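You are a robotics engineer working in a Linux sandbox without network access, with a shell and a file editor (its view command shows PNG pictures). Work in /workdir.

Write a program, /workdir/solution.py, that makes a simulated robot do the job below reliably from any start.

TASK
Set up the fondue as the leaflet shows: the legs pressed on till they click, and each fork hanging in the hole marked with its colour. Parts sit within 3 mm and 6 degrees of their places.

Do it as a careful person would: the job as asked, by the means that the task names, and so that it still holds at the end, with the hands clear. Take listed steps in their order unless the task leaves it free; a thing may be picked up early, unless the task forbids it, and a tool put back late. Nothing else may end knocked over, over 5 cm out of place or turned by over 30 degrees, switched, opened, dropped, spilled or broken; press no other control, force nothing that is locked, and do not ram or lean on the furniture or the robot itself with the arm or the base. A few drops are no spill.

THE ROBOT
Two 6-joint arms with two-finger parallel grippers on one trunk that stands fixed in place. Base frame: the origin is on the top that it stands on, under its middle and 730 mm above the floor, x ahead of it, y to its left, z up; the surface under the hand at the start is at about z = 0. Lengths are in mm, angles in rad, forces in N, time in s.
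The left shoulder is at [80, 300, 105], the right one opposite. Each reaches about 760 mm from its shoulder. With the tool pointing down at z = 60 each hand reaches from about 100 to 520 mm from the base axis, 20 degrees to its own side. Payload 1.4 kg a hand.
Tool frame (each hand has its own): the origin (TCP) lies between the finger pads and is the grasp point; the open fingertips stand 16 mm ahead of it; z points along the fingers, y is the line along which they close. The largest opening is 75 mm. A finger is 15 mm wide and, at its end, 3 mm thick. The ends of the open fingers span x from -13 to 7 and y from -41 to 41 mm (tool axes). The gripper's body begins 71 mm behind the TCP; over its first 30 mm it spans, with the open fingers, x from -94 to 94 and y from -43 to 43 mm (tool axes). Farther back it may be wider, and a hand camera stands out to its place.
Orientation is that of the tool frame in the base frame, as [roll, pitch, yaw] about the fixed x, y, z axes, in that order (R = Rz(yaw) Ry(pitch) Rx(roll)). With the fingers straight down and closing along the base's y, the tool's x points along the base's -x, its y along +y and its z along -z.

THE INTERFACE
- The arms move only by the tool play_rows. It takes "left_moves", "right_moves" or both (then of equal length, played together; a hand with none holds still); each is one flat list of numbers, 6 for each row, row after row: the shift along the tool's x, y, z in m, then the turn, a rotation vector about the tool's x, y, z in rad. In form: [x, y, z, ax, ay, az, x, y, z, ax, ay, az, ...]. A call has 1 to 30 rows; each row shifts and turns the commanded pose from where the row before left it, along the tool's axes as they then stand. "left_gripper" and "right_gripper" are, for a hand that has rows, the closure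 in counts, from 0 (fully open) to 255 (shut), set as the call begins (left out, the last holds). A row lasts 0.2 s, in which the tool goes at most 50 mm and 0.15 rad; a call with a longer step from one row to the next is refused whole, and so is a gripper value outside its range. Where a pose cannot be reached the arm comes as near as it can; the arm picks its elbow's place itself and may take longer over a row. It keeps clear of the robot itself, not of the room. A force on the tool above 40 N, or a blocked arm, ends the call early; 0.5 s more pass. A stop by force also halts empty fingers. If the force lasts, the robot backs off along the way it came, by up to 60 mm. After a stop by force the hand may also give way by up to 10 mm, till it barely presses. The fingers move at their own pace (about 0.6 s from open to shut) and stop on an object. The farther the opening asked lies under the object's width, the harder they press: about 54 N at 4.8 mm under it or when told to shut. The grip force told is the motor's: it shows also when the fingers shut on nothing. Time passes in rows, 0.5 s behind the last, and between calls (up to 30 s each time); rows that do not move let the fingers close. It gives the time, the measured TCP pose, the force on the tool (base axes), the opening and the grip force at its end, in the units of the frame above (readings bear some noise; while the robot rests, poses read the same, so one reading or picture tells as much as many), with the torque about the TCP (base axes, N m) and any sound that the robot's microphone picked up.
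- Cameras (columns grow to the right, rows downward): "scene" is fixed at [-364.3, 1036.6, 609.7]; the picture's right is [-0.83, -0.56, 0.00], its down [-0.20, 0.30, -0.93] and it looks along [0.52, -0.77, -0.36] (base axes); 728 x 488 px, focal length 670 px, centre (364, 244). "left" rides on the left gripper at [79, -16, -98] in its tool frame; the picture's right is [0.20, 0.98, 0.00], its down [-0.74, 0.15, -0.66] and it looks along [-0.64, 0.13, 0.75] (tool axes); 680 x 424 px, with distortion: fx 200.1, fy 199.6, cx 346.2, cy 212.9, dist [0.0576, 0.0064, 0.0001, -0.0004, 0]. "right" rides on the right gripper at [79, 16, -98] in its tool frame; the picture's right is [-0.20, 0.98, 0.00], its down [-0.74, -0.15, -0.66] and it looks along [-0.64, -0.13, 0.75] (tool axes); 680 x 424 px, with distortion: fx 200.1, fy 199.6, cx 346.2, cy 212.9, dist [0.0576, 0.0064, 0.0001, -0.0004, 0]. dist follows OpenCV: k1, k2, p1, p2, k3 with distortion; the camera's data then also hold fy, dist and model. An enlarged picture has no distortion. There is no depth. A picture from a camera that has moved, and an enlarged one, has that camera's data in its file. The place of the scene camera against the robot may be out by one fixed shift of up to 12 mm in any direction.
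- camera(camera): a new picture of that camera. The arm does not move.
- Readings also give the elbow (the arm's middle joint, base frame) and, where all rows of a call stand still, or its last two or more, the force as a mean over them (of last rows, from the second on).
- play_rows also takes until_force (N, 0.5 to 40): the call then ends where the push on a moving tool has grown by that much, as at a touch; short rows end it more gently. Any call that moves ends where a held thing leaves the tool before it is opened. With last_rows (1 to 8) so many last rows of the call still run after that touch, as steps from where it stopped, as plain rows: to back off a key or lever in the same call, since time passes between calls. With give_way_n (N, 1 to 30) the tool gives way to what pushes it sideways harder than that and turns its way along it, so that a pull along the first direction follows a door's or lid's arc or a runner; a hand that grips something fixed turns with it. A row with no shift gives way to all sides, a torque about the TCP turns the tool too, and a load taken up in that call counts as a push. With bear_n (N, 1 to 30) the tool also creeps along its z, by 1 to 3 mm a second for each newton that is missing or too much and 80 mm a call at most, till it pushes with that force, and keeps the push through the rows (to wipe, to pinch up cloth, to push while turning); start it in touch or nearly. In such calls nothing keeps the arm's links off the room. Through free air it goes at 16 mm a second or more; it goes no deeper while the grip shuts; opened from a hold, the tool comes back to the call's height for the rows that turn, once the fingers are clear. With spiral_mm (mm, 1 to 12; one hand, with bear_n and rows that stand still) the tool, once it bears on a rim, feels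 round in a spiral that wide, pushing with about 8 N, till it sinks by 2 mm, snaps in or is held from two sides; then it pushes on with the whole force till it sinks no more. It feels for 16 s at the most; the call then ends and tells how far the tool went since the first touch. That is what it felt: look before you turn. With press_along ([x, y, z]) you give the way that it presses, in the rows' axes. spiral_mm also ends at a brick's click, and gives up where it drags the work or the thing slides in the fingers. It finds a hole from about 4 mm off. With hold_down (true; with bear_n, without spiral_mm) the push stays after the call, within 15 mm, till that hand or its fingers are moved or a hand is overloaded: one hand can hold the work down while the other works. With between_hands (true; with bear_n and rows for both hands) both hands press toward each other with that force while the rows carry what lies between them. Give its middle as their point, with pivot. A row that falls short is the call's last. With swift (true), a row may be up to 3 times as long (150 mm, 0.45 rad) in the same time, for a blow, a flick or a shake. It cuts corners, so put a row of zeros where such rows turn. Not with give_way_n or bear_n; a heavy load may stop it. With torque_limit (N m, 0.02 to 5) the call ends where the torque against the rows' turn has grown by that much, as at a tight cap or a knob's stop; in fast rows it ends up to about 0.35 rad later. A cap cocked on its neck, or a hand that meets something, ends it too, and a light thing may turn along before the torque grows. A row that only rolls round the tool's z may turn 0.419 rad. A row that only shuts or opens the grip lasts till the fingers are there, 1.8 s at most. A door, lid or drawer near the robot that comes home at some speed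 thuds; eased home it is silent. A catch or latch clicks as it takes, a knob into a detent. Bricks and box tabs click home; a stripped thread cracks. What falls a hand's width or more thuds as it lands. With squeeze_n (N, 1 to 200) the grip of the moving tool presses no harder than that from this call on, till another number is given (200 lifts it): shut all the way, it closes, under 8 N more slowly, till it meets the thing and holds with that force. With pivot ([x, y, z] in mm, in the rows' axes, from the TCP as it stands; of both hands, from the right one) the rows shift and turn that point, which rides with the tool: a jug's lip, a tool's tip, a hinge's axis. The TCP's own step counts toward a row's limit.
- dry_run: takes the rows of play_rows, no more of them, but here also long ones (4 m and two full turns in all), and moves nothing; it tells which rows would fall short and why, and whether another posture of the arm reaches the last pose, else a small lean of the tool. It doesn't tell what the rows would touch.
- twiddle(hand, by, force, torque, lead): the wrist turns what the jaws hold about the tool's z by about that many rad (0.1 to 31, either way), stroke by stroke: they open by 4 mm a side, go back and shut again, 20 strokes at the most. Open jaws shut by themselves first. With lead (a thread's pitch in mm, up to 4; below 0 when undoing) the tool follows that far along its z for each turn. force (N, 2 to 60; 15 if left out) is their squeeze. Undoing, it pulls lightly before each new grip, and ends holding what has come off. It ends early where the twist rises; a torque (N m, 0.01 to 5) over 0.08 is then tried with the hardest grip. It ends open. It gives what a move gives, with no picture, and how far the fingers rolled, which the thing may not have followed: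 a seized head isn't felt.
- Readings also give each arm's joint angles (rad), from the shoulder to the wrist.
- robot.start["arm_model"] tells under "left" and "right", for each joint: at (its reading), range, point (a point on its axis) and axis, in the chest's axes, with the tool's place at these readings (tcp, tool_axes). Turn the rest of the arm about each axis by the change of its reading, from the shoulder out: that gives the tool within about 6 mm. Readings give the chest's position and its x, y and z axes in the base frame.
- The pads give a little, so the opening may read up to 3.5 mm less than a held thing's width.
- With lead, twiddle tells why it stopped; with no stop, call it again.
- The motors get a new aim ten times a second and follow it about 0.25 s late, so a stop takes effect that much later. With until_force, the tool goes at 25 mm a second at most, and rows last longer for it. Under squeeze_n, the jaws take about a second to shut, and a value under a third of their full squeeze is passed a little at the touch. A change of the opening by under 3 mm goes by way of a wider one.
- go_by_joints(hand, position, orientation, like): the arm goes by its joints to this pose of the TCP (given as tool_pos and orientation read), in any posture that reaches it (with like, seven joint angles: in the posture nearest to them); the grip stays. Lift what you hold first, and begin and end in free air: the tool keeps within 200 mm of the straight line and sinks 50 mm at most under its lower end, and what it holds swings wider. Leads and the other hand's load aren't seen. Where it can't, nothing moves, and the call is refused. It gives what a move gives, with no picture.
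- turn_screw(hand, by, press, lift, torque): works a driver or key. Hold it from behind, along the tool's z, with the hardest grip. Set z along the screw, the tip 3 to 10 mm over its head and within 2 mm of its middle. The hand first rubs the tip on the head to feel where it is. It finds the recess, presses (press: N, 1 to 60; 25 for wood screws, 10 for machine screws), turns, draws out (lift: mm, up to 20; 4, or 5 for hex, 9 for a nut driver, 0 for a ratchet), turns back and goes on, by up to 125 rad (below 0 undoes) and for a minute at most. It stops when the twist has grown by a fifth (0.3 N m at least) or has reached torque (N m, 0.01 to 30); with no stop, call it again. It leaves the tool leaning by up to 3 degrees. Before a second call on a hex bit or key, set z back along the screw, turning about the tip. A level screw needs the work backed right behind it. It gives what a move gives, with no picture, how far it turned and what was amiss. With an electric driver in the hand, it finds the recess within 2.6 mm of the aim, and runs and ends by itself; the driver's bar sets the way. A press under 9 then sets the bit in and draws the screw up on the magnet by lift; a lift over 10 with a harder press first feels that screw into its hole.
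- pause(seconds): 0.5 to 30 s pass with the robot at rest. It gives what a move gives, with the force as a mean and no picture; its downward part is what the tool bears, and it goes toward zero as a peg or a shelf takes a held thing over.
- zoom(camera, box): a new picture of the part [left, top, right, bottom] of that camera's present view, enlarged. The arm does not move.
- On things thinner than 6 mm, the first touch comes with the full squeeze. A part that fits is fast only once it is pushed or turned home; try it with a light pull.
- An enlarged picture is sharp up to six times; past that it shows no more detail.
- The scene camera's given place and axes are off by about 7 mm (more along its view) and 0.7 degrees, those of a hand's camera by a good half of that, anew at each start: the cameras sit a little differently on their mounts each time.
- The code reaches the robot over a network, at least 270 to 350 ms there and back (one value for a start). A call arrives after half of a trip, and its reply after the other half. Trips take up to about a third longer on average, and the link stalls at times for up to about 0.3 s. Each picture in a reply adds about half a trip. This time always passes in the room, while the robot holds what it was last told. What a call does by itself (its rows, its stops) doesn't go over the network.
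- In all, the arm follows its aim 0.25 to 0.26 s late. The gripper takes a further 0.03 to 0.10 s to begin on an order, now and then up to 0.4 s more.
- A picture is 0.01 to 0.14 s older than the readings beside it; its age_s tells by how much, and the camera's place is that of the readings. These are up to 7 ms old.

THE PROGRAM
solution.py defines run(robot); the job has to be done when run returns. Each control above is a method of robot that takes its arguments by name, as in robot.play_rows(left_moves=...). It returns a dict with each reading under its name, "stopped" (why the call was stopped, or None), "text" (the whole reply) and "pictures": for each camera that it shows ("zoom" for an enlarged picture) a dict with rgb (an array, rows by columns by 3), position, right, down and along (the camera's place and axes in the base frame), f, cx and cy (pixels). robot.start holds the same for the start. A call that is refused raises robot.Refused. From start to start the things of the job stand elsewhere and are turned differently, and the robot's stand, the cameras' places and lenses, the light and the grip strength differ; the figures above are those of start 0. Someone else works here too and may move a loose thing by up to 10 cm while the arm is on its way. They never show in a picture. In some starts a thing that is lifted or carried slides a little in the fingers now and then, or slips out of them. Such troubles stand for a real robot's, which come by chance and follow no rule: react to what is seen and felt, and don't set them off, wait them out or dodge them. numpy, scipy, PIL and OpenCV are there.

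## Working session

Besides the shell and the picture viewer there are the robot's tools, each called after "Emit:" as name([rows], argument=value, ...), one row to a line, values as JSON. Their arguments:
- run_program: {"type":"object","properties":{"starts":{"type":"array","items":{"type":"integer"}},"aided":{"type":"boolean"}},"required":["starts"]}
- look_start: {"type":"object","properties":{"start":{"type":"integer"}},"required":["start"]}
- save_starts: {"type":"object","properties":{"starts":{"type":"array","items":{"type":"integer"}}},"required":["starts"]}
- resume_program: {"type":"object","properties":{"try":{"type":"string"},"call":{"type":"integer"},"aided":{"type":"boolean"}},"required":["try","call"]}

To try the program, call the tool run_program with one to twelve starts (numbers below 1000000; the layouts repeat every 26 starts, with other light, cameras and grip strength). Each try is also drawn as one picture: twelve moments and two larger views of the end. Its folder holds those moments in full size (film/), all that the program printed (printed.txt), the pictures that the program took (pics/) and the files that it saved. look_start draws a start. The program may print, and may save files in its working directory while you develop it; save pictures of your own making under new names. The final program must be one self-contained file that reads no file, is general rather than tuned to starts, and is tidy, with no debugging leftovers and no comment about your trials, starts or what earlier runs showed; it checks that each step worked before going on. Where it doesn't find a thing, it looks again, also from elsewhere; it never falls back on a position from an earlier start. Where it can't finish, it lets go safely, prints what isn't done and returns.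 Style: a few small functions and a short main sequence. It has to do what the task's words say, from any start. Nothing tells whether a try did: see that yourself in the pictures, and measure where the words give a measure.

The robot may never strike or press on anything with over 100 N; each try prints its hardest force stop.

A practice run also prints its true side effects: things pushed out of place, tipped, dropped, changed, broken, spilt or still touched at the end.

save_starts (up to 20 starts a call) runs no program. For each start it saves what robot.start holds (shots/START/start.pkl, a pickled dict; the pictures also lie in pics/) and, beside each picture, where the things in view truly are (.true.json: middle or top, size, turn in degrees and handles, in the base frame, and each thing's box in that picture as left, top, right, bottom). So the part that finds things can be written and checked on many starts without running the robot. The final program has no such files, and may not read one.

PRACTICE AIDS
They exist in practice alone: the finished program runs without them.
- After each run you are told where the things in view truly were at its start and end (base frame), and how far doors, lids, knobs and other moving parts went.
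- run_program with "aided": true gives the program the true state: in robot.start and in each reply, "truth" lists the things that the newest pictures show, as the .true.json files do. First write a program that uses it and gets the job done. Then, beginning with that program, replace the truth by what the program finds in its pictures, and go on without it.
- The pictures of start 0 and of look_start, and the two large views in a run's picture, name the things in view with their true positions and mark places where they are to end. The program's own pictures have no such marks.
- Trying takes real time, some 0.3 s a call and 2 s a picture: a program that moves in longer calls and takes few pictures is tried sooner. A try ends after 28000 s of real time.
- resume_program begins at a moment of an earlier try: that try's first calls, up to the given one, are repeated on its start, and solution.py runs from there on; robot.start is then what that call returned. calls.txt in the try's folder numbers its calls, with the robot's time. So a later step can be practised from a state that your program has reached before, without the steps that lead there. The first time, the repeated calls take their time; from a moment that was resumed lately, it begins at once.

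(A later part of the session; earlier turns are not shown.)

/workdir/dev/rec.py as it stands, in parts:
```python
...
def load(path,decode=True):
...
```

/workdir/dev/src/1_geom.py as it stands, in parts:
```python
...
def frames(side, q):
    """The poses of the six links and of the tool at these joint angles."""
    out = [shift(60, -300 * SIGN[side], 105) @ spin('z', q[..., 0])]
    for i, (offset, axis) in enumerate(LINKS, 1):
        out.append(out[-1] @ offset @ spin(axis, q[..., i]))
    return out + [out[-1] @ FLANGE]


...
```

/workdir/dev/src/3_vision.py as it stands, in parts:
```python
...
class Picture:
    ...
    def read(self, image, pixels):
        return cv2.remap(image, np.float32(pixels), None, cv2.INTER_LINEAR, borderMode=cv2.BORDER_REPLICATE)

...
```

```bash
cd /workdir; cat dev/src/5_task.py dev/src/6_main.py; cat dev/build.py dev/debug.py dev/ed.py dev/fm.py
```

```text
# ---------------------------------------------------------------- the table

class Table:
    """What is known of the arms and of the things on the table."""

    def __init__(self, robot):
        self.belief = Belief()
        self.arms = [Arm(robot, self.belief, side) for side in SIGN]
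        self.things, self.fixed, self.views = [], list(POST), []

    def blocks(self, but=()):
        return self.fixed + [b for thing in self.things if thing not in but for b in thing.blocks()]

    def obstacles(self, arm, but=()):
        """All that this arm must not touch once the other one is parked."""
        other = next(a for a in self.arms if a is not arm)
        return self.blocks(but) + [block(r, -r, r, at=shift(*m)) for m, r in zip(*other.balls(parked(other)))][:14]

    def travel(self, arm, goal):
        load = (arm.held.kind, inv(arm.pose()) @ arm.held.pose()) if arm.held else ()
        way = route(arm, goal, hand_balls(arm.opening, *load), self.obstacles(arm, [arm.held]))
        arm.play(way, 18 if arm.held else 30)

    def park(self, but=None):
        for arm in self.arms:
            if arm is not but and norm(arm.q - parked(arm)) > .1:
                self.travel(arm, parked(arm))

    def observe(self, picture, thing):
        """Whether the picture shows the thing near where it is believed; None if it is hidden there."""
        picture.arm.relax(picture.q)
        screens = self.blocks([thing])
        picture.name = thing.name  #DEV
        return fit(self.belief, picture, lambda x: inv(picture.pose(x)) @ thing.pose(x),
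                   lambda view: outline(picture, view, thing.kind, screens))

    def look(self, arm, thing, *others):
        doubt = 3 * np.sqrt(self.belief.predict(lambda x: inv(arm.pose(x)) @ thing.pose(x))[2][:3, :3].trace()) + 5
        points = apply(thing.pose(), np.vstack([points[::6] for _, points in thing.kind.outlines]))
        picture = arm.picture(np.vstack([points + way * doubt for way in np.r_[np.eye(3), -np.eye(3)]]))
        for other in others:
            self.observe(picture, other)
        return self.observe(picture, thing)

    def survey(self, turn=0.0):
        """Takes pictures of the whole table from high up, with one arm after the other."""
        self.views = []
        for arm in self.arms:
            self.park(arm)
            way = SIGN[arm.side]
            for yaw, wrist in (-.7, 1), (-.2, 1), (.4, 1), (.6, -1), (-.1, -1), (-.7, -1):
                self.travel(arm, HOME + way * np.array([yaw + turn, 0, 0, 0, -.6 * wrist, 1.9 * wrist]))
                self.views.append(arm.picture())

    def spot(self, thing, stances, near, within):
        """Whether the survey's pictures show the thing: its colours propose a place, its outline proves it."""
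        taken = [b._replace(bore=-1e3) for b in self.blocks([thing])]
        allowed = norm(TABLE[..., :2] - near, axis=-1) < within
        allowed[allowed] = gaps(TABLE[allowed] + [0, 0, thing.height + 10], taken).min(-1) > 1
        for pose, _ in zip(scan(self.views, thing.kind.spots, stances, allowed), range(8)):
            before = self.belief.x.copy(), self.belief.cov.copy()
            thing.put(pose, flat(8 if self.things else 25, .06 if len(stances) > 1 else .001))
            views = sorted(self.views, key=lambda view: norm((inv(view.pose()) @ pose)[:2, 3] + [0, 150]))
            seen = [self.observe(view, thing) for view in views] if thing.kind.outlines else [True]
            DEBUG('spot', thing.name, pose[:2, 3], round(np.degrees(heading(pose))), ''.join({None: '', True: '+', False: '-'}[s] for s in seen))  #DEV
            if seen.count(True) > seen.count(False):
                return True
            self.belief.x, self.belief.cov = before
        return False

    def add(self, name, kind, pose, sigma, carrier):
        thing = Thing(self.belief, name, kind)
        thing.put(pose, sigma, carrier)
        self.things.append(thing)
        return thing

    def find(self, name, kind, height=0, near=(250, 0), within=1000):
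        thing = Thing(self.belief, name, kind, height)
        for turn in (.2, -.2, None):
            if self.spot(thing, shift(z=height) @ spin('z', kind.turns), near, within):
                self.things.append(thing)
                return thing
            if turn:
                self.survey(turn)
        raise Trouble(f'the {name} is nowhere to be seen')


def parked(arm):
    return HOME - [.7 * SIGN[arm.side], 0, 0, 0, 0, 0]


def tune_camera(table, arm):
    """Takes the camera's colour cast from the survey, and its place on the hand from the fingers' outline."""
    views = [view for view in table.views if view.arm is arm]
    pixels = np.vstack([view.rgb[view.free > 0][::9] for view in views]) + 1
    arm.white = np.median(pixels / pixels.mean(1, keepdims=True), 0)
    for view in views:
        lines = [line for side in (-1, 1) for front, back in [finger_edges(view.opening, side)]
                 for line in (front[::side], back[:5][::-side])]
        free, view.free = view.free, np.ones_like(view.free)
        view.rgb /= arm.white
        view.name = 'fingers'  #DEV
        fit(table.belief, view, lambda x: inv(arm.mount(x)),
            lambda pose: join([trace(view, pose, line, 'dim', 40) for line in lines]))
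        view.free = free


def find_kit(table):
    """Finds all parts, the racks that hold them and the leaflet, and notes the unknown room beyond the legs."""
    for arm in table.arms:
        arm.play([HOME + arm.q * [1, 0, 0, 0, 0, 1], parked(arm)])
    table.survey()
    for arm in table.arms:
        tune_camera(table, arm)
    board = table.find('board', BOARD)
    middle = board.pose()[:2, 3]
    ring = table.find('ring', RING, 14, middle, 600)
    forks = {c: table.find(c + ' fork', FORK[c], 15, middle, 600) for c in COLOURS}
    table.spot(board, spin('z', BOARD.turns), board.pose()[:2, 3], 4)    # its pins show once the cameras agree
    pegs = table.find('peg board', PEG_BOARD, 0, middle, 600)
    legs = [table.add('leg', LEG, peg, [.4, .4, .2, .015, .015, .001], pegs) for peg in PEGS]
    places = np.array([fork.pose()[:2, 3] for fork in forks.values()])
    along = np.linalg.svd(places - places.mean(0))[2][0]
    holder = shift(*places.mean(0)) @ spin('z', np.arctan2(along[1], along[0]))
    table.add('fork holder', HOLDER, inv(forks['red'].pose()) @ holder, flat(1), forks['red']).hand_to(None)
    table.add('ring rest', REST, shift(), flat(1), ring).hand_to(None)
    outmost = max((leg.pose()[1, 3] - middle[1] for leg in legs), key=abs)
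    table.fixed.append(block(0, 0, 136, (300, 150), at=shift(450, middle[1] + outmost + 208 * np.sign(outmost))))
    pot, cup, light = (table.find(name, kind, 0, middle, 600)
                       for name, kind in (('pot', POT), ('cup', CUP), ('tea light', LIGHT)))
    table.find('leaflet', LEAFLET, 0, middle, 400)
    board.loosen(flat(1, .1))
    return board, cup, light, legs, ring, pot, forks


# ---------------------------------------------------------------- handling a part

Grip = namedtuple('Grip', 'holds width opening')
Job = namedtuple('Job', 'thing grips lift carrier seat sink freedom drop press', defaults=(0, 0, 0))
AROUND = spin('z', np.radians(np.arange(0, 360, 15)))
TILTS = np.radians(np.arange(-30, 61, 10))[:, None]


def pinch(height, depth, width, opening, aside=0):
    """Tool poses, by tilt and heading, that pinch a round thing at this height, so deep along the fingers."""
    return Grip(AROUND @ shift(0, aside, height) @ spin('y', PI - TILTS) @ shift(1, 0, -depth), width, opening)


BY_HANDLE = Grip(shift(88, 0, 55) @ spin('x', TILTS - .26) @ AROUND[::12] @ spin('y', PI) @ shift(3), 18, 50)


def effort(table, arm, tools, rise, opening, but=()):
    """How awkward each tool pose is, together with the one so far above it; infinite if it cannot be had."""
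    q = arm.solve(np.array([tools, shift(z=rise) @ tools]))
    spare = np.minimum(q - LOW, HIGH - q).min((0, -1))
    q[:, ~(spare > .05)] = np.nan
    room = clearance(arm, q, hand_balls(opening), table.obstacles(arm, but)).min(0)
    tilt = np.arcsin(-tools[..., 2, 0].clip(-1, 1))
    cost = (8 / room.clip(.1, 16) + .1 / spare.clip(.01, .4) + 2 * (tilt - .17) ** 2 + 40 * (tilt - .7).clip(0) ** 2
            + q[0] ** 2 @ [0, .3, 0, 0, 1.5, .1])
    return np.where(room > 1, cost, np.inf)


def choose_grip(table, job):
    """The arm, grip and tool pose that best suit both taking the thing and putting it in its place."""
    choices = []
    for arm in table.arms:
        for grip in job.grips:
            take = effort(table, arm, job.thing.pose() @ grip.holds, job.lift, grip.opening)
            put = effort(table, arm, job.carrier.pose() @ job.seat @ grip.holds, job.sink + 15, grip.width + 14,
                         [job.thing])
            cost = take + np.minimum(put, put.min(1, keepdims=True) + job.freedom)
            best = np.unravel_index(cost.argmin(), cost.shape)
            DEBUG(' grip', arm.side, best, 'cost %.2f take %.2f' % (cost[best], take[best]))  #DEV
            choices.append((cost[best], arm, grip, grip.holds[best]))
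    cost, *choice = min(choices, key=lambda c: c[0])
    if np.isinf(cost):
        raise Trouble('no grip suits it')
    return choice


def pick_up(table, job):
    thing = job.thing
    arm, grip, hold = choose_grip(table, job)
    table.park(arm)
    arm.grip(grip.opening)
    table.travel(arm, arm.solve(shift(z=max(job.lift, 45)) @ thing.pose() @ hold))
    thing.loosen(flat(3))
    for height in (22, 0, None):
        if not table.look(arm, thing) and height is not None:
            raise Trouble('it is not where it was')
        if height is not None:
            arm.glide(shift(z=height + 2) @ thing.pose() @ hold)
            arm.settle(shift(z=height) @ thing.pose() @ hold, 2 if height else 1.2)
    DEBUG(' at grasp', as_step(inv(thing.pose() @ hold) @ arm.pose()) * DEG)  #DEV
    arm.grip(0)
    DEBUG(' opening', arm.opening)  #DEV
    if not -4.5 < arm.opening - grip.width < 4:
        raise Trouble('the grip missed it')
    arm.held = thing
    thing.hand_to(arm)
    thing.loosen([1, 1, .5, .02, .02, .02])
    if job.freedom < np.inf:
        table.belief.insist(lambda x: inv(thing.pose(x) @ hold) @ arm.pose(x), [9, .15, 9, .004, 1, .004])
    arm.glide(shift(z=job.lift) @ arm.pose(), 3)
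    return arm


def tool_for(arm, job, seat, height):
    """The tool pose that holds the thing so high above its seat."""
    return shift(z=height) @ job.carrier.pose() @ seat @ inv(job.thing.pose()) @ arm.pose()


def offset(job, seat):
    return as_step(inv(job.carrier.pose() @ seat) @ job.thing.pose())


def line_up(table, arm, job):
    """Carries the thing to just above its seat, till the camera shows it in line."""
    table.look(arm, job.thing)
    seats = job.seat @ AROUND
    cost = effort(table, arm, tool_for(arm, job, seats, 0), job.sink + 15, arm.opening + 14, [job.thing])
    seat = seats[np.argmin(cost + np.r_[0, [job.freedom] * 23])]
    table.travel(arm, arm.solve(tool_for(arm, job, seat, job.sink + 15)))
    for gap in (15, 4, 4, 4, 4):
        arm.settle(tool_for(arm, job, seat, job.sink + gap))
        job.thing.loosen([.2, .2, .2, .003, .003, .003])
        table.look(arm, job.carrier)
        table.look(arm, job.thing, job.carrier)
        miss = offset(job, seat)
        DEBUG(' hover', miss * DEG)  #DEV
        if gap < 10 and norm(miss * [1, 1, 0, 30, 30, 30]) < .7:
            break
    return seat


def push_in(arm, job, seat):
    """Lowers the thing into its seat in short steps, and feels round for the hole where it sticks."""
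    for height in np.r_[np.arange(job.sink - 5, job.drop + 4, -8), job.drop]:
        goal = tool_for(arm, job, seat, height - 2)
        arm.shiver(np.linspace(arm.q, arm.solve(goal), 10))
        DEBUG(' down to', height, offset(job, seat) * DEG, 'F', arm.force)  #DEV
        if job.press and offset(job, seat)[2] < job.sink - 2.5:
            return
        for radius in (1.5, 3):
            if offset(job, seat)[2] > height + 2:
                arm.shiver(arm.solve(np.array([shift(*p) @ goal for p in circle(radius, -2, 18)] + [goal])))
                DEBUG(' felt round', offset(job, seat) * DEG, 'F', arm.force)  #DEV
        if offset(job, seat)[2] > height + 2:
            raise Trouble('it sticks on the rim')


def press(arm, job, seat):
    """Presses the thing straight down, harder and harder, till it clicks."""
    q, point = arm.solve(tool_for(arm, job, seat, 0)), job.thing.pose()[:3, 3]
    levers = np.array([np.cross(link[:3, 'xyz'.index(axis)], link[:3, 3] - point)[2]
                       for link, axis in zip(arm.links(), 'zyyyxz')])
    arm.text = ''
    for force in range(6, job.press, 6):
        arm.play([q + levers * force / STIFFNESS], 2)
        DEBUG(' press', force, offset(job, seat) * DEG, 'F', arm.force, 'lag', (joints(arm.side, arm.aim) - arm.q - arm.bias) * 1e3, levers, [l for l in arm.text.split('\n') if 'click' in l or 'sound' in l])  #DEV
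        if 'click' in arm.text:
            break
    arm.play([q], 5)
    if 'click' not in arm.text:
        raise Trouble('it does not click')


def let_go(arm, rise=45):
    arm.grip(min(arm.opening + 16, 75))
    arm.held, arm.bias = None, np.zeros(6)
    arm.glide(shift(z=rise) @ arm.pose())


def install(table, job):
    thing = job.thing
    DEBUG('==', thing.name)  #DEV
    arm = pick_up(table, job)
    try:
        seat = line_up(table, arm, job)
        push_in(arm, job, seat)
        if job.press:
            press(arm, job, seat)
    except Trouble as trouble:
        print(trouble)
    thing.put(seat, [1.5, 1.5, 1.5, .01, .01, .02], job.carrier)
    let_go(arm)
    table.things[0].loosen(flat(1, .01))
    table.look(arm, job.carrier)
    DEBUG(' check', table.look(arm, thing, job.carrier), offset(job, seat) * DEG)  #DEV


def run(robot):
    table = Table(robot)
    board, cup, light, legs, ring, pot, forks = find_kit(table)
    jobs = [Job(cup, [pinch(14, 10, 48, 70)], 40, board, shift(z=11), 5),
            Job(light, [pinch(12, 12, 38, 60)], 40, cup, shift(z=7), 12, drop=5)]
    jobs += [Job(leg, [pinch(56, 4, 15, 40)], 40, board, pin @ shift(z=16), 12, press=50) for leg, pin in zip(legs, PINS)]
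    jobs += [Job(ring, [pinch(3.5, 8, 48, 70, way) for way in (-72, 72)], 35, board, shift(z=86), 11, np.inf),
             Job(pot, [BY_HANDLE] + [pinch(63, 9, 3, 36, way) for way in (-57, 57)], 35, ring,
                 shift(z=-5) @ spin('z', -PI / 4), 12, np.inf)]
    jobs += [Job(forks[c], [pinch(134, 4, 14, 40)], 86, ring, HOLES[c] @ shift(z=-64), 71, 1)
             for c in ('blue', 'green', 'yellow', 'red')]
    for job in jobs:
        install(table, job)
    table.park()
import glob,sys,re
src=''.join(open(f).read() for f in sorted(glob.glob('/workdir/dev/src/[1-6]_*.py')))
if 'final' in sys.argv:
    out=''.join(l for l in src.splitlines(True) if not l.rstrip().endswith('#DEV'))
    open('/workdir/solution.py','w').write(re.sub(r'\n{4,}','\n\n\n',out))
else:
    open('/workdir/solution.py','w').write(src+open('/workdir/dev/debug.py').read())


import sys, os, time, traceback
sys.path.insert(0,'/workdir/dev')
np.set_printoptions(precision=1,suppress=True,linewidth=220,legacy='1.25') if int(np.__version__[0])>1 else np.set_printoptions(precision=1,suppress=True,linewidth=220)
DEG=np.array([1,1,1,57.3,57.3,57.3]); _N=[0]; _F=[None]; _run=run; _C=[0]
def DEBUG(*a): print(*a,file=_F[0],flush=True)
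def overlay(picture,view,step,edge,offset,ok):
    im=picture.rgb.clip(0,255).astype(np.uint8)[...,::-1].copy()
    cv2.drawContours(im,cv2.findContours((picture.free<.5).astype(np.uint8),cv2.RETR_LIST,cv2.CHAIN_APPROX_SIMPLE)[0],-1,(160,90,0),1)
    for u,o in zip(picture.project(apply(view@as_pose(step[:6]),edge.points)),ok): cv2.circle(im,tuple(int(v) for v in np.round(u*8)),10,(0,255,0) if o else (255,0,255),-1,cv2.LINE_AA,3)
    return im
def REPORT(picture,view,step,edge,offset,ok,support,surprise,good,scale):
    if picture.name=='fingers' or picture in _T[0].views: return
    _N[0]+=1; im=overlay(picture,view,step,edge,offset,ok); cv2.putText(im,'%d %s %.2f'%(_N[0],picture.name,support),(5,18),0,.6,(0,255,255),2); cv2.imwrite('fits/%d.jpg'%_N[0],im,[1,92])
    DEBUG('   fit',_N[0],'c%d'%_C[0],picture.name,'OK' if good else 'BAD','n%d s%.2f u%.0f'%(len(ok),support,surprise),step*np.r_[DEG,1],'%.1fpx/mm'%scale)
_T=[None]; _init=Table.__init__
def _keep(self,robot): _T[0]=self; _init(self,robot)
Table.__init__=_keep
def run(robot):
    from rec import Rec
    class Count(Rec):
        def _put(s,n,k,r):
            _C[0]+=n!='start'; Rec._put(s,n,k,r)
            for key in r:
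                if not key.startswith(('left_','right_','chest')) and key not in('t','text','pictures','truth') and 'joints allow' not in key and r[key] and n=='play_rows': DEBUG('   !! c%d'%_C[0],key,r[key])
    os.makedirs('fits',exist_ok=True); _F[0]=open('debug.txt','w'); t0=time.time()
    try: _run(Count(robot))
    except Exception: DEBUG(traceback.format_exc()); print(traceback.format_exc()[-300:])
    print('real %.0fs cpu %.0fs'%(time.time()-t0,time.process_time()))
def sub(f,*pairs):
    p='/workdir/dev/src/'+[x for x in __import__('os').listdir('/workdir/dev/src') if x.startswith(str(f))][0]; s=open(p).read()
    for a,b in zip(pairs[::2],pairs[1::2]):
        if isinstance(a,tuple):
            i=s.index(a[0]); j=s.index(a[1],i) if a[1] else len(s); s=s[:i]+b+s[j:]
        else:
            assert s.count(a)==1,(s.count(a),a); s=s.replace(a,b)
    open(p,'w').write(s)
import sys,glob; sys.path.insert(0,'/workdir/dev')
from mont import mont
r=sorted(glob.glob('/workdir/runs/*'+sys.argv[1]))[-1]; n=sys.argv[2:]
mont([f'{r}/fits/{i}.jpg' for i in n],cols=2 if len(n)<5 else 3,scale=1 if len(n)<5 else .7)
```

View /workdir/start0/pics/000_scene.png

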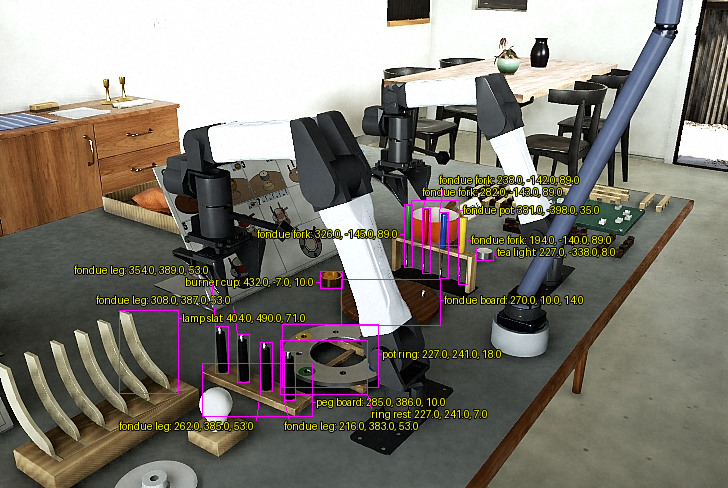

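```bash
cd /workdir; cat solution.py | tail -40; cat dev/t4.py; cat dev/rec.py; cat runs/012_start4/debug.txt | tail -40; ls runs/012_start4 runs/012_start4/film
```

```text
    """Joint angles of a short way to the goal that keeps well clear of everything."""
    start = np.clip(arm.q, LOW + .002, HIGH - .002)
    ends = clearance(arm, np.array([start, goal]), extra, blocks)

    def crowding(ways, count):
        q = np.moveaxis(np.linspace(ways[:, :-1], ways[:, 1:], count, False), 0, 2).reshape(len(ways), -1, 6)
        wanted = np.minimum(ends[0] + 80 * norm(q - start, axis=-1), ends[1] + 80 * norm(q - goal, axis=-1))
        return np.maximum(np.minimum(wanted, 28) - clearance(arm, q, extra, blocks), 0)

    ways = np.linspace(start, goal, 4)[None]
    for attempt in range(16):
        lack = crowding(ways[:1], 40).max()
        if lack < 3 + attempt:
            DEBUG('  route', attempt, 'ends', ends, 'lack %.1f' % lack)  #DEV
            return ways[0, 1:]
        trials = np.resize(ways, (40, 4, 6))
        vias = trials[:, 1:3]
        vias += RANDOM.random((40, 1, 1)) ** (1 + attempt) * (HOME - vias) * [0, 1, 1, 1, 0, 0]
        vias += RANDOM.normal(size=vias.shape) * RANDOM.uniform(.02, .25, (40, 1, 1))
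        ways = np.concatenate([ways, np.clip(trials, LOW + .002, HIGH - .002)])
        lack = crowding(ways, 10)
        length = norm(np.diff(ways, axis=1), axis=-1).sum(1)
        ways = ways[np.argsort(lack.max(1) + 3 * lack.mean(1) + 2 * length)[:4]]
    raise Trouble('there is no clear way')


def run(robot):
    import pickle
    b=Belief(); out=[]; arms=[Arm(robot,b,side) for side in SIGN]
    for a in arms: a.play([HOME+a.q*[1,0,0,0,0,1],HOME-[.7*SIGN[a.side],0,0,0,0,0]])
    for a in arms:
        side=a.side; n=0
        while n<(40 if side=='left' else 140):
            x,y=RANDOM.uniform([-30,-340],[200,-60]); T=shift(x,y,0)@spin('z',RANDOM.uniform(-PI,PI))@spin('y',PI-RANDOM.uniform(-.4,.6))
            Q=joints(side,shift(z=np.arange(100,-21,-20))@T)
            if not ((Q>LOW)&(Q<HIGH)).all(): continue
            n+=1; Q=np.vstack([np.linspace(a.q,HOME+Q[0]*[1,0,0,0,0,1],8)[1:],np.linspace(HOME+Q[0]*[1,0,0,0,0,1],Q[0],8)[1:-1],Q]); P=[a.aim]+list(frames(side,Q)[-1])
            r=robot.dry_run(**{side+'_moves':np.ravel([as_step(inv(u)@v)/[1e3,1e3,1e3,1,1,1] for u,v in zip(P,P[1:])]).tolist()})
            out.append((side,Q,r.get(side+' hand would fall short')))
    pickle.dump(out,open('/workdir/dev/dry.pkl','wb'))
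from t3 import *; import pickle,re
D=pickle.load(open('dry.pkl','rb')); table,_=offline('../runs/012_start4/log.pkl'); ims={s:np.full((760,640,3),255,np.uint8) for s in SIGN}
P=lambda p:(int((p[0]+70)*2),int((30-p[1])*2))
for im in ims.values():
    for c,r in (((0,0),52),((60,-300),45),((133,-150),24)): cv2.circle(im,P(c),2*r,(0,0,0))
for s,Q,t in D:
    a=table.arms[s=='right']; rows=[int(x) for x in re.findall(r'\d+',t.split('(')[0])] if t else []; im=ims[s]
    m,r=a.balls(Q,np.vstack([[*MOUNT[s][:3,3],16],hand_balls(75)]))
    g=gaps(m,POST)-r[:,None]; ap=norm(m[:,10:,None]-m[:,None,:5],axis=-1)-r[10:,None]-r[:5]
    k=min(rows)-1 if rows else len(Q)-1
    if rows and min(g[k].min(),ap[k].min())<10: continue
    T=frames(s,Q[k])[-1]; col=(0,0,255) if rows else (0,160,0)
    cv2.circle(im,P(T[:2,3]),3,col,-1); cv2.line(im,P(T[:2,3]),P(T[:2,3]+T[:2,0]*15),col); cv2.putText(im,'%d'%T[2,3] if rows else '',P(T[:2,3]+2),0,.45,col)
cv2.imwrite('v.png',np.hstack(list(ims.values())))
import pickle,cv2,numpy as np
class Rec:
    """Logs each call and reply for study afterwards."""
    def __init__(s,robot,path='log.pkl'):
        s._r=robot; s.Refused=robot.Refused; s.start=robot.start; s._f=open(path,'wb'); s._put('start',{},robot.start)
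    def _put(s,n,k,r):
        r=dict(r); r['pictures']={c:dict(p,rgb=cv2.imencode('.png',p['rgb'])[1]) for c,p in r.get('pictures',{}).items()}
        pickle.dump((n,k,r),s._f); s._f.flush()
    def __getattr__(s,n):
        def f(**k):
            r=getattr(s._r,n)(**k); s._put(n,k,r); return r
        return f
def load(path,decode=True):
    out=[]; f=open(path,'rb')
    while True:
        try: n,k,r=pickle.load(f)
        except EOFError: return out
        if decode:
            for p in r['pictures'].values(): p['rgb']=cv2.imdecode(p['rgb'],1)
        out.append((n,k,r))
candidate [ 432 -264    0] 1.39
spot pot [ 432. -264.] 100 ++++-++
candidate [ 128 -148    0] 3.62
spot cup [ 128. -148.] 0 ++++++
candidate [ 292 -184    0] 4.43
spot tea light [ 292. -184.] 0 ++++++
candidate [496 200   0] 1.23
spot leaflet [496. 200.] -8 +
== cup
 grip left (3, 12) cost 4.21 take 1.88
 grip right (3, 4) cost 4.23 take 1.21
  route 0 ends [131.8  92.1] lack 0.0
  route 1 ends [83.7 24. ] lack 0.0
   fit 1 c34 cup OK n88 s0.95 u3 [-2.3  4.1  3.2 -0.1  0.  -0.   0.1] 4.6px/mm
  settle [ 0.7 -1.5  2.3] [ 0.4 -0.1 -0.2] bias [0. 0. 0. 0. 0. 0.] F [-0.1 -4.2  0.4]
   fit 2 c37 cup OK n88 s0.95 u3 [ 1.7  0.1 -0.   0.  -0.   0.1  0.3] 6.7px/mm
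   !! c38 left hand out of reach, approached as far as the arm can row 2 (row 2: the arm would meet the robot's body; short by 3.0 mm and 0.0 rad)
  settle [  0.5  -1.1 -11.2] [ 0.5 -0.2 -0.2] bias [-0.6 -0.4 -4.3  0.4 -0.4  0.2] F [-0.5  4.3 -1.8]
   !! c40 left hand out of reach, approached as far as the arm can row 1 (row 1: the arm would meet the robot's body; short by 15.0 mm and 0.017 rad)
  settle [  1.4   0.8 -10.7] [ 0.  -0.1 -0.2] bias [ -1.4  -0.5  39.7 -51.9  -1.    0.4] F [0.3 0.4 0.4]
   !! c41 left hand out of reach, approached as far as the arm can row 1 (row 1: the arm would meet the robot's body; short by 15.0 mm and 0.017 rad)
  settle [  1.5   0.8 -10.7] [ 0.  -0.1 -0.4] bias [ -3.2  -0.9  82.8 -94.5  -1.3   0.5] F [ 0.1  0.5 -0.1]
   !! c42 left hand out of reach, approached as far as the arm can row 1 (row 1: the arm would meet the robot's body; short by 17.0 mm and 0.017 rad)
  settle [  1.5   0.8 -10.8] [ 0.  -0.1 -0.4] bias [  -5.2   -1.3  126.4 -137.2   -1.5    1. ] F [ 0.   0.9 -0.9]
   fit 3 c43 cup OK n88 s0.90 u1 [ 0.4  0.1 -0.3  0.  -0.1  0.  -0.1] 6.9px/mm
 at grasp [  1.2   0.9 -11.1   0.   -0.1  -0.3]
 opening 0.0
Traceback (most recent call last):
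  File "solution.py", line 982, in run
    try: _run(Count(robot))
         ~~~~^^^^^^^^^^^^^^
  File "solution.py", line 953, in run
    install(table, job)
    ~~~~~~~^^^^^^^^^^^^
  File "solution.py", line 926, in install
    arm = pick_up(table, job)
  File "solution.py", line 847, in pick_up
    raise Trouble('the grip missed it')
<run_path>.Trouble: the grip missed it

runs/012_start4:
calls.txt
debug.txt
film
film.png
fits
log.pkl
pics
printed.txt
solution.py

runs/012_start4/film:
00_0s.png
01_8s.png
02_25s.png
03_31s.png
04_38s.png
05_45s.png
06_61s.png
07_83s.png
08_92s.png
09_98s.png
10_111s.png
11_112s.png
```

```bash
cd /workdir/dev; cat > t5.py <<'E'
import pickle,re,numpy as np
exec(open('src/1_geom.py').read())
np.set_printoptions(precision=0,suppress=True,linewidth=200)
D=pickle.load(open('dry.pkl','rb'))
for s,Q,t in D:
    if not t: continue
    rows=[int(x) for x in re.findall(r'\d+',t.split('(')[0])]
    k=min(rows)-1; F=frames(s,Q[k])
    print(s[0],k,'tcp',F[-1][:3,3],'wrist',F[4][:3,3],'j3',F[3][:3,3],'elb',F[2][:3,3],t[:150].replace('the arm would meet',''))
E
python3 t5.py | head -90; python3 t4.py
```

```text
l 9 tcp [ 10. -14. 225.] wrist [ 59.  30. 384.] j3 [ 59.  47. 456.] elb [ 60. 284. 369.] row 10, 11, 12, 13, 14, 15, 16, 17, 18, 19, 20 (row 10:  the robot's body; short by 42.0 mm and 0.052 rad; no clear posture reaches 
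l 16 tcp [ 82. -91.  40.] wrist [ 35. -70. 204.] j3 [ 35. -69. 278.] elb [ 51. 173. 346.] row 17, 18, 19, 20 (row 17:  the robot's body; short by 18.0 mm and 0.0 rad; no clear posture reaches the last pose from here)
l 18 tcp [  39. -152.   -0.] wrist [  54. -106.  165.] j3 [ 54. -69. 229.] elb [ 58. 158. 339.] row 19, 20 (row 19:  the robot's body; short by 19.0 mm and 0.0 rad; no clear posture reaches the last pose from here; it does with 
l 19 tcp [113. -61. -20.] wrist [ 80. -51. 149.] j3 [ 81. -52. 223.] elb [ 68. 168. 344.] row 20 (row 20:  the robot's body; short by 15.0 mm and 0.0 rad; no clear posture reaches the last pose from here; it does with the 
l 10 tcp [ 20. -26. 189.] wrist [ 33.   1. 358.] j3 [ 34.  13. 432.] elb [ 56. 256. 368.] row 11, 12, 13, 14, 15, 16, 17, 18, 19, 20 (row 11:  the robot's body; short by 5.0 mm and 0.017 rad; no clear posture reaches the l
l 9 tcp [  5. -27. 236.] wrist [ 16.   9. 404.] j3 [ 19.  29. 476.] elb [ 53. 254. 368.] row 10, 11, 12, 13, 14, 15, 16, 17, 18, 19, 20 (row 10:  the robot's body; short by 16.0 mm and 0.017 rad; no clear posture reaches 
l 17 tcp [ 158. -165.   20.] wrist [ 111. -152.  185.] j3 [ 111. -151.  259.] elb [ 83.  97. 294.] row 18, 19, 20 (row 18:  the robot's body; short by 6.0 mm and 0.0 rad; no clear posture reaches the last pose from here; it does wi
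l 18 tcp [ 63. -85.   0.] wrist [ 91. -78. 170.] j3 [ 90. -71. 243.] elb [ 71. 161. 340.] row 19, 20 (row 19:  the robot's body; short by 17.0 mm and 0.0 rad; no clear posture reaches the last pose from here; it does with 
l 11 tcp [ 69. -57. 169.] wrist [ 23. -42. 334.] j3 [ 24. -34. 408.] elb [ 51. 212. 360.] row 12, 13, 14, 15, 16, 17, 18, 19, 20 (row 12:  the robot's body; short by 18.0 mm and 0.017 rad; no clear posture reaches the last
l 9 tcp [  6.   7. 220.] wrist [ 15.  23. 391.] j3 [ 19.  48. 461.] elb [ 57. 280. 369.] row 10, 11, 12, 13, 14, 15, 16, 17, 18, 19, 20 (row 10:  the robot's body; short by 28.0 mm and 0.017 rad; no clear posture reaches 
l 8 tcp [ 32.  31. 238.] wrist [  8.  81. 401.] j3 [ 13. 101. 472.] elb [ 66. 323. 365.] row 9, 10, 11, 12, 13, 14, 15, 16, 17, 18, 19, 20 (row 9:  the robot's body; short by 7.0 mm and 0.017 rad; another posture of the a
l 12 tcp [  99. -143.  143.] wrist [  14. -114.  289.] j3 [  15. -107.  363.] elb [ 42. 141. 329.] row 13, 14, 15, 16, 17, 18, 19, 20 (row 13:  the other arm; short by 43.0 mm and 0.052 rad; no clear posture reaches the last pose f
l 18 tcp [  87. -119.    0.] wrist [  75. -126.  171.] j3 [  75. -120.  245.] elb [ 66. 122. 317.] row 19, 20 (row 19:  the robot's body; short by 12.0 mm and 0.0 rad; no clear posture reaches the last pose from here; it does with 
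l 8 tcp [-20.  38. 233.] wrist [  7.  84. 397.] j3 [ 11. 101. 469.] elb [ 66. 325. 365.] row 9, 10, 11, 12, 13, 14, 15, 16, 17, 18, 19, 20 (row 9:  the robot's body; short by 15.0 mm and 0.035 rad; no clear posture reache
l 9 tcp [ -0.  19. 224.] wrist [ 39.  23. 391.] j3 [ 40.  38. 464.] elb [ 58. 271. 369.] row 10, 11, 12, 13, 14, 15, 16, 17, 18, 19, 20 (row 10:  the robot's body; short by 28.0 mm and 0.035 rad; no clear posture reaches 
l 9 tcp [ 57.  -4. 217.] wrist [ 69.  37. 384.] j3 [ 69.  52. 457.] elb [ 60. 288. 369.] row 10, 11, 12, 13, 14, 15, 16, 17, 18, 19, 20 (row 10:  the robot's body; short by 30.0 mm and 0.07 rad; another posture of the arm
l 9 tcp [ 55.  10. 203.] wrist [  9.  73. 356.] j3 [ 13.  91. 428.] elb [ 67. 329. 364.] row 10, 11, 12, 13, 14, 15, 16, 17, 18, 19, 20 (row 10:  the robot's body; short by 12.0 mm and 0.017 rad; no clear posture reaches 
l 11 tcp [ 44. -14. 150.] wrist [ 44.  13. 320.] j3 [ 46.  43. 387.] elb [ 60. 294. 369.] row 12, 13, 14, 15, 16, 17, 18, 19, 20 (row 12:  the robot's body; short by 4.0 mm and 0.0 rad; no clear posture reaches the last po
l 11 tcp [ 80. -21. 153.] wrist [ 70.   2. 324.] j3 [ 69.  22. 395.] elb [ 61. 272. 369.] row 12, 13, 14, 15, 16, 17, 18, 19, 20 (row 12:  the robot's body; short by 12.0 mm and 0.017 rad; no clear posture reaches the last
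l 9 tcp [ 11.   6. 214.] wrist [-26.  59. 373.] j3 [-21.  75. 445.] elb [ 60. 301. 368.] row 10, 11, 12, 13, 14, 15, 16, 17, 18, 19, 20 (row 10:  the robot's body; short by 38.0 mm and 0.07 rad; no clear posture reaches t
l 8 tcp [ 25.  36. 228.] wrist [ 27.  68. 397.] j3 [ 31.  99. 464.] elb [ 64. 328. 365.] row 9, 10, 11, 12, 13, 14, 15, 16, 17, 18, 19, 20 (row 9:  the robot's body; short by 7.0 mm and 0.0 rad; no clear posture reaches t
l 12 tcp [  71. -158.  143.] wrist [  75. -137.  314.] j3 [  74. -111.  384.] elb [ 66. 134. 325.] row 13, 14, 15, 16, 17, 18, 19, 20 (row 13:  the other arm; short by 58.0 mm and 0.035 rad; no clear posture reaches the last pose f
l 18 tcp [ 123. -155.    0.] wrist [ 111. -162.  172.] j3 [ 111. -156.  245.] elb [ 83.  91. 288.] row 19, 20 (row 19:  the other arm; short by 13.0 mm and 0.0 rad; no clear posture reaches the last pose from here; it does with the
l 17 tcp [ 128. -176.   20.] wrist [ 129. -175.  192.] j3 [ 128. -164.  265.] elb [ 91.  85. 281.] row 18, 19, 20 (row 18:  the other arm; short by 21.0 mm and 0.0 rad; no clear posture reaches the last pose from here; it does with
l 13 tcp [  91. -210.  100.] wrist [  94. -193.  271.] j3 [  92. -168.  341.] elb [ 76.  72. 267.] row 14, 15, 16, 17, 18, 19, 20 (row 14:  the other arm; short by 58.0 mm and 0.0 rad; no clear posture reaches the last pose from he
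l 18 tcp [  37. -112.    0.] wrist [ 73. -89. 167.] j3 [ 73. -69. 238.] elb [ 65. 161. 341.] row 19, 20 (row 19:  the robot's body; short by 6.0 mm and 0.0 rad; no clear posture reaches the last pose from here; it does with t
r 12 tcp [ 164. -279.  120.] wrist [ 159. -295.  291.] j3 [ 152. -295.  365.] elb [ -93. -308.  305.] row 13, 14, 15, 16, 17, 18, 19, 20 (row 13:  the robot's body; short by 5.0 mm and 0.017 rad; no clear posture reaches the last pose
r 12 tcp [  21. -223.  117.] wrist [ -21. -211.  284.] j3 [ -20. -212.  358.] elb [ 148. -397.  322.] row 13, 14, 15, 16, 17, 18, 19, 20 (row 13:  the robot's body; short by 14.0 mm and 0.035 rad; no clear posture reaches the last pos
r 17 tcp [ -11. -156.   20.] wrist [  -1. -108.  185.] j3 [  -1. -107.  259.] elb [  68. -325.  365.] row 18, 19, 20 (row 18:  the robot's body; short by 5.0 mm and 0.0 rad; no clear posture reaches the last pose from here; it does wi
r 18 tcp [ 145. -319.    0.] wrist [ 185. -357.  163.] j3 [ 190. -360.  236.] elb [ -16. -265.  348.] row 19, 20 (row 19:  the robot's body; short by 20.0 mm and 0.0 rad; no clear posture reaches the last pose from here; it does with 
r 19 tcp [ -19. -113.  -20.] wrist [  -6. -122.  151.] j3 [   1. -142.  222.] elb [  74. -339.  362.] row 20 (row 20:  the robot's body; short by 21.0 mm and 0.0 rad; no clear posture reaches the last pose from here; it does with the 
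r 19 tcp [  84. -104.  -20.] wrist [  85. -104.  152.] j3 [  86. -101.  226.] elb [  59. -308.  368.] row 20 (row 20:  the robot's body; short by 5.0 mm and 0.0 rad; no clear posture reaches the last pose from here; it does with the t
r 13 tcp [ 146. -249.  100.] wrist [  81. -166.  236.] j3 [  84. -146.  307.] elb [  45. -392.  343.] row 14, 15, 16, 17, 18, 19, 20 (row 14:  the robot's body; short by 20.0 mm and 0.087 rad; no clear posture reaches the last pose fr
r 13 tcp [ 115. -256.  100.] wrist [ 162. -206.  258.] j3 [ 171. -199.  331.] elb [ -16. -369.  339.] row 14, 15, 16, 17, 18, 19, 20 (row 14:  the robot's body; short by 24.0 mm and 0.087 rad; no clear posture reaches the last pose fr
r 15 tcp [  18. -165.   60.] wrist [  96. -166.  213.] j3 [  97. -162.  287.] elb [  33. -401.  338.] row 16, 17, 18, 19, 20 (row 16:  the robot's body; short by 10.0 mm and 0.0 rad; no clear posture reaches the last pose from here)
r 19 tcp [  74. -116.  -20.] wrist [  83. -131.  151.] j3 [  80. -152.  222.] elb [  51. -365.  355.] row 20 (row 20:  the robot's body; short by 17.0 mm and 0.0 rad; no clear posture reaches the last pose from here; it does with the 
r 14 tcp [ 134. -141.   80.] wrist [ 121. -170.  249.] j3 [ 108. -199.  316.] elb [   0. -427.  315.] row 15, 16, 17, 18, 19, 20 (row 15:  the robot's body; short by 21.0 mm and 0.0 rad; no clear posture reaches the last pose from her
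r 14 tcp [ 103. -196.   80.] wrist [  64. -200.  247.] j3 [  64. -205.  321.] elb [  54. -457.  301.] row 15, 16, 17, 18, 19, 20 (row 15:  the robot's body; short by 21.0 mm and 0.0 rad; no clear posture reaches the last pose from her
r 13 tcp [  11. -207.  100.] wrist [  -5. -216.  271.] j3 [  -8. -213.  345.] elb [ 146. -411.  315.] row 14, 15, 16, 17, 18, 19, 20 (row 14:  the robot's body; short by 12.0 mm and 0.035 rad; no clear posture reaches the last pose fr
r 18 tcp [ 186. -186.    0.] wrist [ 138. -160.  163.] j3 [ 138. -160.  237.] elb [  30. -354.  356.] row 19, 20 (row 19:  the robot's body; short by 16.0 mm and 0.0 rad; no clear posture reaches the last pose from here; it does with 
r 13 tcp [  52. -212.  100.] wrist [ 134. -153.  239.] j3 [ 145. -131.  309.] elb [  34. -353.  357.] row 14, 15, 16, 17, 18, 19, 20 (row 14:  the robot's body; short by 24.0 mm and 0.122 rad; no clear posture reaches the last pose fr
r 15 tcp [  95. -217.   60.] wrist [ 153. -131.  197.] j3 [ 166. -106.  266.] elb [  55. -309.  367.] row 16, 17, 18, 19, 20 (row 16:  the robot's body; short by 16.0 mm and 0.0 rad; no clear posture reaches the last pose from here; i
r 15 tcp [ 127. -125.   60.] wrist [  47. -168.  206.] j3 [  48. -177.  280.] elb [  72. -424.  326.] row 16, 17, 18, 19, 20 (row 16:  the robot's body; short by 11.0 mm and 0.0 rad; no clear posture reaches the last pose from here; i
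r 14 tcp [ 167. -240.   80.] wrist [ 191. -229.  250.] j3 [ 184. -233.  324.] elb [ -37. -353.  334.] row 15, 16, 17, 18, 19, 20 (row 15:  the robot's body; short by 8.0 mm and 0.0 rad; no clear posture reaches the last pose from here
r 13 tcp [ 127. -227.  100.] wrist [ 124. -227.  272.] j3 [ 116. -237.  345.] elb [ -48. -422.  295.] row 14, 15, 16, 17, 18, 19, 20 (row 14:  the robot's body; short by 7.0 mm and 0.017 rad; no clear posture reaches the last pose fro
r 16 tcp [ 141. -191.   40.] wrist [ 134. -177.  211.] j3 [ 130. -182.  285.] elb [   3. -395.  335.] row 17, 18, 19, 20 (row 17:  the robot's body; short by 12.0 mm and 0.0 rad; no clear posture reaches the last pose from here; it do
r 19 tcp [ -27. -108.  -20.] wrist [  11. -109.  148.] j3 [  11. -108.  222.] elb [  62. -308.  368.] row 20 (row 20:  the robot's body; short by 23.0 mm and 0.0 rad; no clear posture reaches the last pose from here; it does with the 
r 15 tcp [  90. -181.   60.] wrist [  98. -180.  232.] j3 [  96. -186.  306.] elb [  20. -426.  321.] row 16, 17, 18, 19, 20 (row 16:  the robot's body; short by 21.0 mm and 0.0 rad; no clear posture reaches the last pose from here; i
r 14 tcp [  41. -183.   80.] wrist [  30. -147.  248.] j3 [  31. -150.  322.] elb [  79. -397.  341.] row 15, 16, 17, 18, 19, 20 (row 15:  the robot's body; short by 16.0 mm and 0.0 rad; no clear posture reaches the last pose from her
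r 15 tcp [ 127. -175.   60.] wrist [ 146. -145.  228.] j3 [ 144. -148.  302.] elb [  24. -365.  352.] row 16, 17, 18, 19, 20 (row 16:  the robot's body; short by 6.0 mm and 0.0 rad; no clear posture reaches the last pose from here; it
r 13 tcp [  96. -236.  100.] wrist [ 177. -173.  238.] j3 [ 195. -153.  307.] elb [  29. -334.  361.] row 14, 15, 16, 17, 18, 19, 20 (row 14:  the robot's body; short by 11.0 mm and 0.052 rad; no clear posture reaches the last pose fr
r 15 tcp [   8. -189.   60.] wrist [  80. -129.  204.] j3 [  82. -112.  276.] elb [  54. -348.  360.] row 16, 17, 18, 19, 20 (row 16:  the robot's body; short by 16.0 mm and 0.0 rad; no clear posture reaches the last pose from here)
r 14 tcp [ 180. -297.   80.] wrist [ 180. -299.  252.] j3 [ 179. -299.  326.] elb [ -73. -301.  320.] row 15, 16, 17, 18, 19, 20 (row 15:  the robot's body; short by 10.0 mm and 0.0 rad; another posture of the arm reaches the last pos
r 12 tcp [ 154. -337.  118.] wrist [ 153. -379.  285.] j3 [ 151. -377.  359.] elb [ -40. -215.  322.] row 13, 14, 15, 16, 17, 18, 19, 20 (row 13:  the robot's body; short by 9.0 mm and 0.017 rad; no clear posture reaches the last pose
r 12 tcp [  19. -138.  118.] wrist [ -5. -87. 280.] j3 [ -7. -81. 354.] elb [  67. -322.  365.] row 13, 14, 15, 16, 17, 18, 19, 20 (row 13:  the robot's body; short by 19.0 mm and 0.07 rad; no clear posture reaches the last pose
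r 17 tcp [ 168. -290.   20.] wrist [ 254. -301.  169.] j3 [ 273. -301.  240.] elb [  56. -300.  368.] row 18, 19, 20 (row 18:  the robot's body; short by 20.0 mm and 0.0 rad; no clear posture reaches the last pose from here; it does w
r 12 tcp [  41. -218.  117.] wrist [  60. -175.  282.] j3 [  60. -174.  356.] elb [  60. -424.  326.] row 13, 14, 15, 16, 17, 18, 19, 20 (row 13:  the robot's body; short by 6.0 mm and 0.017 rad; no clear posture reaches the last pose
r 17 tcp [  92. -158.   20.] wrist [ 78. -98. 181.] j3 [ 79. -90. 254.] elb [  59. -315.  367.] row 18, 19, 20 (row 18:  the robot's body; short by 22.0 mm and 0.0 rad; no clear posture reaches the last pose from here; it does w
r 15 tcp [ 121. -170.   60.] wrist [  94. -175.  230.] j3 [  95. -172.  304.] elb [  29. -414.  330.] row 16, 17, 18, 19, 20 (row 16:  the robot's body; short by 17.0 mm and 0.0 rad; no clear posture reaches the last pose from here)
r 11 tcp [  12. -221.  131.] wrist [ -43. -214.  294.] j3 [ -45. -212.  368.] elb [ 146. -372.  333.] row 12, 13, 14, 15, 16, 17, 18, 19, 20 (row 12:  the robot's body; short by 5.0 mm and 0.017 rad; no clear posture reaches the last 
r 12 tcp [ -13. -236.  118.] wrist [  29. -196.  280.] j3 [  29. -195.  354.] elb [ 100. -434.  315.] row 13, 14, 15, 16, 17, 18, 19, 20 (row 13:  the robot's body; short by 17.0 mm and 0.052 rad; no clear posture reaches the last pos
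r 18 tcp [ 132. -145.    0.] wrist [ 104. -134.  169.] j3 [ 106. -130.  243.] elb [  48. -346.  360.] row 19, 20 (row 19:  the robot's body; short by 8.0 mm and 0.0 rad; no clear posture reaches the last pose from here; it does with t
r 15 tcp [  44. -166.   60.] wrist [ 137. -142.  203.] j3 [ 144. -127.  275.] elb [  40. -341.  361.] row 16, 17, 18, 19, 20 (row 16:  the robot's body; short by 16.0 mm and 0.0 rad; no clear posture reaches the last pose from here; i
r 14 tcp [  50. -182.   80.] wrist [  71. -186.  251.] j3 [  71. -187.  325.] elb [  47. -438.  316.] row 15, 16, 17, 18, 19, 20 (row 15:  the robot's body; short by 17.0 mm and 0.0 rad; no clear posture reaches the last pose from her
r 13 tcp [ 104. -221.  100.] wrist [ 116. -203.  271.] j3 [ 111. -211.  344.] elb [ -13. -428.  309.] row 14, 15, 16, 17, 18, 19, 20 (row 14:  the robot's body; short by 10.0 mm and 0.017 rad; no clear posture reaches the last pose fr
r 12 tcp [ -22. -349.  114.] wrist [ -34. -420.  270.] j3 [ -41. -429.  344.] elb [ 114. -230.  346.] row 13, 14, 15, 16, 17, 18, 19, 20 (row 13:  the robot's body; short by 8.0 mm and 0.035 rad; no clear posture reaches the last pose
r 13 tcp [ 153. -298.  100.] wrist [ 208. -385.  237.] j3 [ 230. -397.  307.] elb [  16. -275.  359.] row 14 (row 14:  the robot's body; short by 20.0 mm and 0.087 rad; another posture of the arm reaches the last pose)
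r 14 tcp [ 137. -267.   80.] wrist [ 116. -266.  251.] j3 [  96. -278.  321.] elb [-111. -404.  251.] row 15, 16, 17, 18, 19, 20 (row 15:  the robot's body; short by 17.0 mm and 0.0 rad; no clear posture reaches the last pose from her
r 13 tcp [ 150. -338.  100.] wrist [ 158. -331.  272.] j3 [ 151. -328.  345.] elb [ -86. -255.  304.] row 14, 15, 16, 17, 18, 19, 20 (row 14:  the robot's body; short by 19.0 mm and 0.035 rad; no clear posture reaches the last pose fr
r 18 tcp [  -6. -174.   -0.] wrist [  -7. -153.  171.] j3 [  -3. -162.  244.] elb [  92. -370.  351.] row 19, 20 (row 19:  the robot's body; short by 4.0 mm and 0.0 rad; no clear posture reaches the last pose from here; it does with t
r 13 tcp [ 25. -67. 100.] wrist [ -49. -109.  250.] j3 [ -49. -108.  324.] elb [  74. -325.  365.] row 14, 15, 16, 17, 18, 19, 20 (row 14:  the robot's body; short by 23.0 mm and 0.07 rad; no clear posture reaches the last pose fro
r 18 tcp [ 102. -123.    0.] wrist [ 123. -151.  169.] j3 [ 116. -167.  240.] elb [  27. -378.  347.] row 19, 20 (row 19:  the robot's body; short by 7.0 mm and 0.0 rad; another posture of the arm reaches the last pose)
r 13 tcp [ 145. -243.  100.] wrist [ 122. -256.  270.] j3 [  98. -273.  338.] elb [ -97. -413.  260.] row 14, 15, 16, 17, 18, 19, 20 (row 14:  the robot's body; short by 21.0 mm and 0.0 rad; no clear posture reaches the last pose from
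r 15 tcp [  47. -154.   60.] wrist [ 102. -129.  221.] j3 [ 103. -125.  295.] elb [  45. -363.  355.] row 16, 17, 18, 19, 20 (row 16:  the robot's body; short by 15.0 mm and 0.0 rad; no clear posture reaches the last pose from here; i
r 15 tcp [ 114. -186.   60.] wrist [ 104. -177.  232.] j3 [ 107. -169.  305.] elb [  22. -405.  334.] row 16, 17, 18, 19, 20 (row 16:  the robot's body; short by 15.0 mm and 0.0 rad; no clear posture reaches the last pose from here)
r 12 tcp [  30. -198.  116.] wrist [ 108. -194.  270.] j3 [ 110. -189.  344.] elb [   7. -418.  323.] row 13, 14, 15, 16, 17, 18, 19, 20 (row 13:  the robot's body; short by 5.0 mm and 0.017 rad; no clear posture reaches the last pose
r 18 tcp [  76. -121.    0.] wrist [ 89. -74. 165.] j3 [ 89. -72. 239.] elb [  62. -286.  369.] row 19, 20 (row 19:  the robot's body; short by 4.0 mm and 0.0 rad; no clear posture reaches the last pose from here; it does with t
r 15 tcp [ -22. -132.   60.] wrist [  -9. -182.  224.] j3 [  11. -215.  287.] elb [ 138. -433.  304.] row 16, 17, 18, 19, 20 (row 16:  the robot's body; short by 19.0 mm and 0.0 rad; another posture of the arm reaches the last pose)
r 11 tcp [ 180. -233.  148.] wrist [  87. -245.  292.] j3 [  80. -260.  365.] elb [ -23. -468.  268.] row 12, 13, 14, 15, 16, 17, 18, 19, 20 (row 12:  the robot's body; short by 5.0 mm and 0.017 rad; no clear posture reaches the last 
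r 14 tcp [  -4. -205.   80.] wrist [ -12. -250.  246.] j3 [   1. -260.  318.] elb [ 207. -401.  280.] row 15, 16, 17, 18, 19, 20 (row 15:  the robot's body; short by 7.0 mm and 0.0 rad; no clear posture reaches the last pose from here
r 17 tcp [ 106. -146.   20.] wrist [  96. -140.  192.] j3 [  95. -145.  265.] elb [  43. -377.  350.] row 18, 19, 20 (row 18:  the robot's body; short by 12.0 mm and 0.0 rad; no clear posture reaches the last pose from here; it does w
r 16 tcp [ 178. -224.   40.] wrist [ 186. -280.  202.] j3 [ 185. -281.  276.] elb [ -59. -318.  329.] row 17, 18, 19, 20 (row 17:  the robot's body; short by 23.0 mm and 0.0 rad; another posture of the arm reaches the last pose)
r 15 tcp [ -12. -142.   60.] wrist [  21. -165.  227.] j3 [  29. -192.  296.] elb [  99. -434.  315.] row 16, 17, 18, 19, 20 (row 16:  the robot's body; short by 5.0 mm and 0.0 rad; no clear posture reaches the last pose from here; it
r 16 tcp [ 171. -262.   40.] wrist [ 192. -276.  210.] j3 [ 187. -277.  284.] elb [ -58. -321.  329.] row 17, 18, 19, 20 (row 17:  the robot's body; short by 19.0 mm and 0.0 rad; another posture of the arm reaches the last pose)
r 19 tcp [ 193. -266.  -20.] wrist [ 184. -280.  151.] j3 [ 166. -283.  223.] elb [ -61. -319.  328.] row 20 (row 20:  the robot's body; short by 8.0 mm and 0.0 rad; no clear posture reaches the last pose from here; it does with the t
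r 14 tcp [ 48. -83.  80.] wrist [ 61. -29. 243.] j3 [ 61. -24. 317.] elb [  60. -271.  369.] row 15, 16, 17, 18, 19, 20 (row 15:  the robot's body; short by 16.0 mm and 0.0 rad; no clear posture reaches the last pose from her
r 15 tcp [  70. -191.   60.] wrist [ 105. -115.  211.] j3 [109. -98. 282.] elb [  53. -330.  364.] row 16, 17, 18, 19, 20 (row 16:  the robot's body; short by 12.0 mm and 0.0 rad; no clear posture reaches the last pose from here; i
r 14 tcp [  78. -185.   80.] wrist [ 170. -219.  222.] j3 [ 181. -211.  294.] elb [ -18. -358.  342.] row 15, 16, 17, 18, 19, 20 (row 15:  the robot's body; short by 19.0 mm and 0.0 rad; no clear posture reaches the last pose from her
r 16 tcp [ 44. -84.  40.] wrist [118. -31. 186.] j3 [122. -15. 258.] elb [  73. -238.  365.] row 17, 18, 19, 20 (row 17:  the robot's body; short by 20.0 mm and 0.0 rad; no clear posture reaches the last pose from here; it do
r 15 tcp [  97. -167.   60.] wrist [  92. -155.  232.] j3 [  89. -165.  305.] elb [  36. -410.  333.] row 16, 17, 18, 19, 20 (row 16:  the robot's body; short by 13.0 mm and 0.0 rad; no clear posture reaches the last pose from here; iException ignored on flushing sys.stdout:
BrokenPipeError: [Errno 32] Broken pipe
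```

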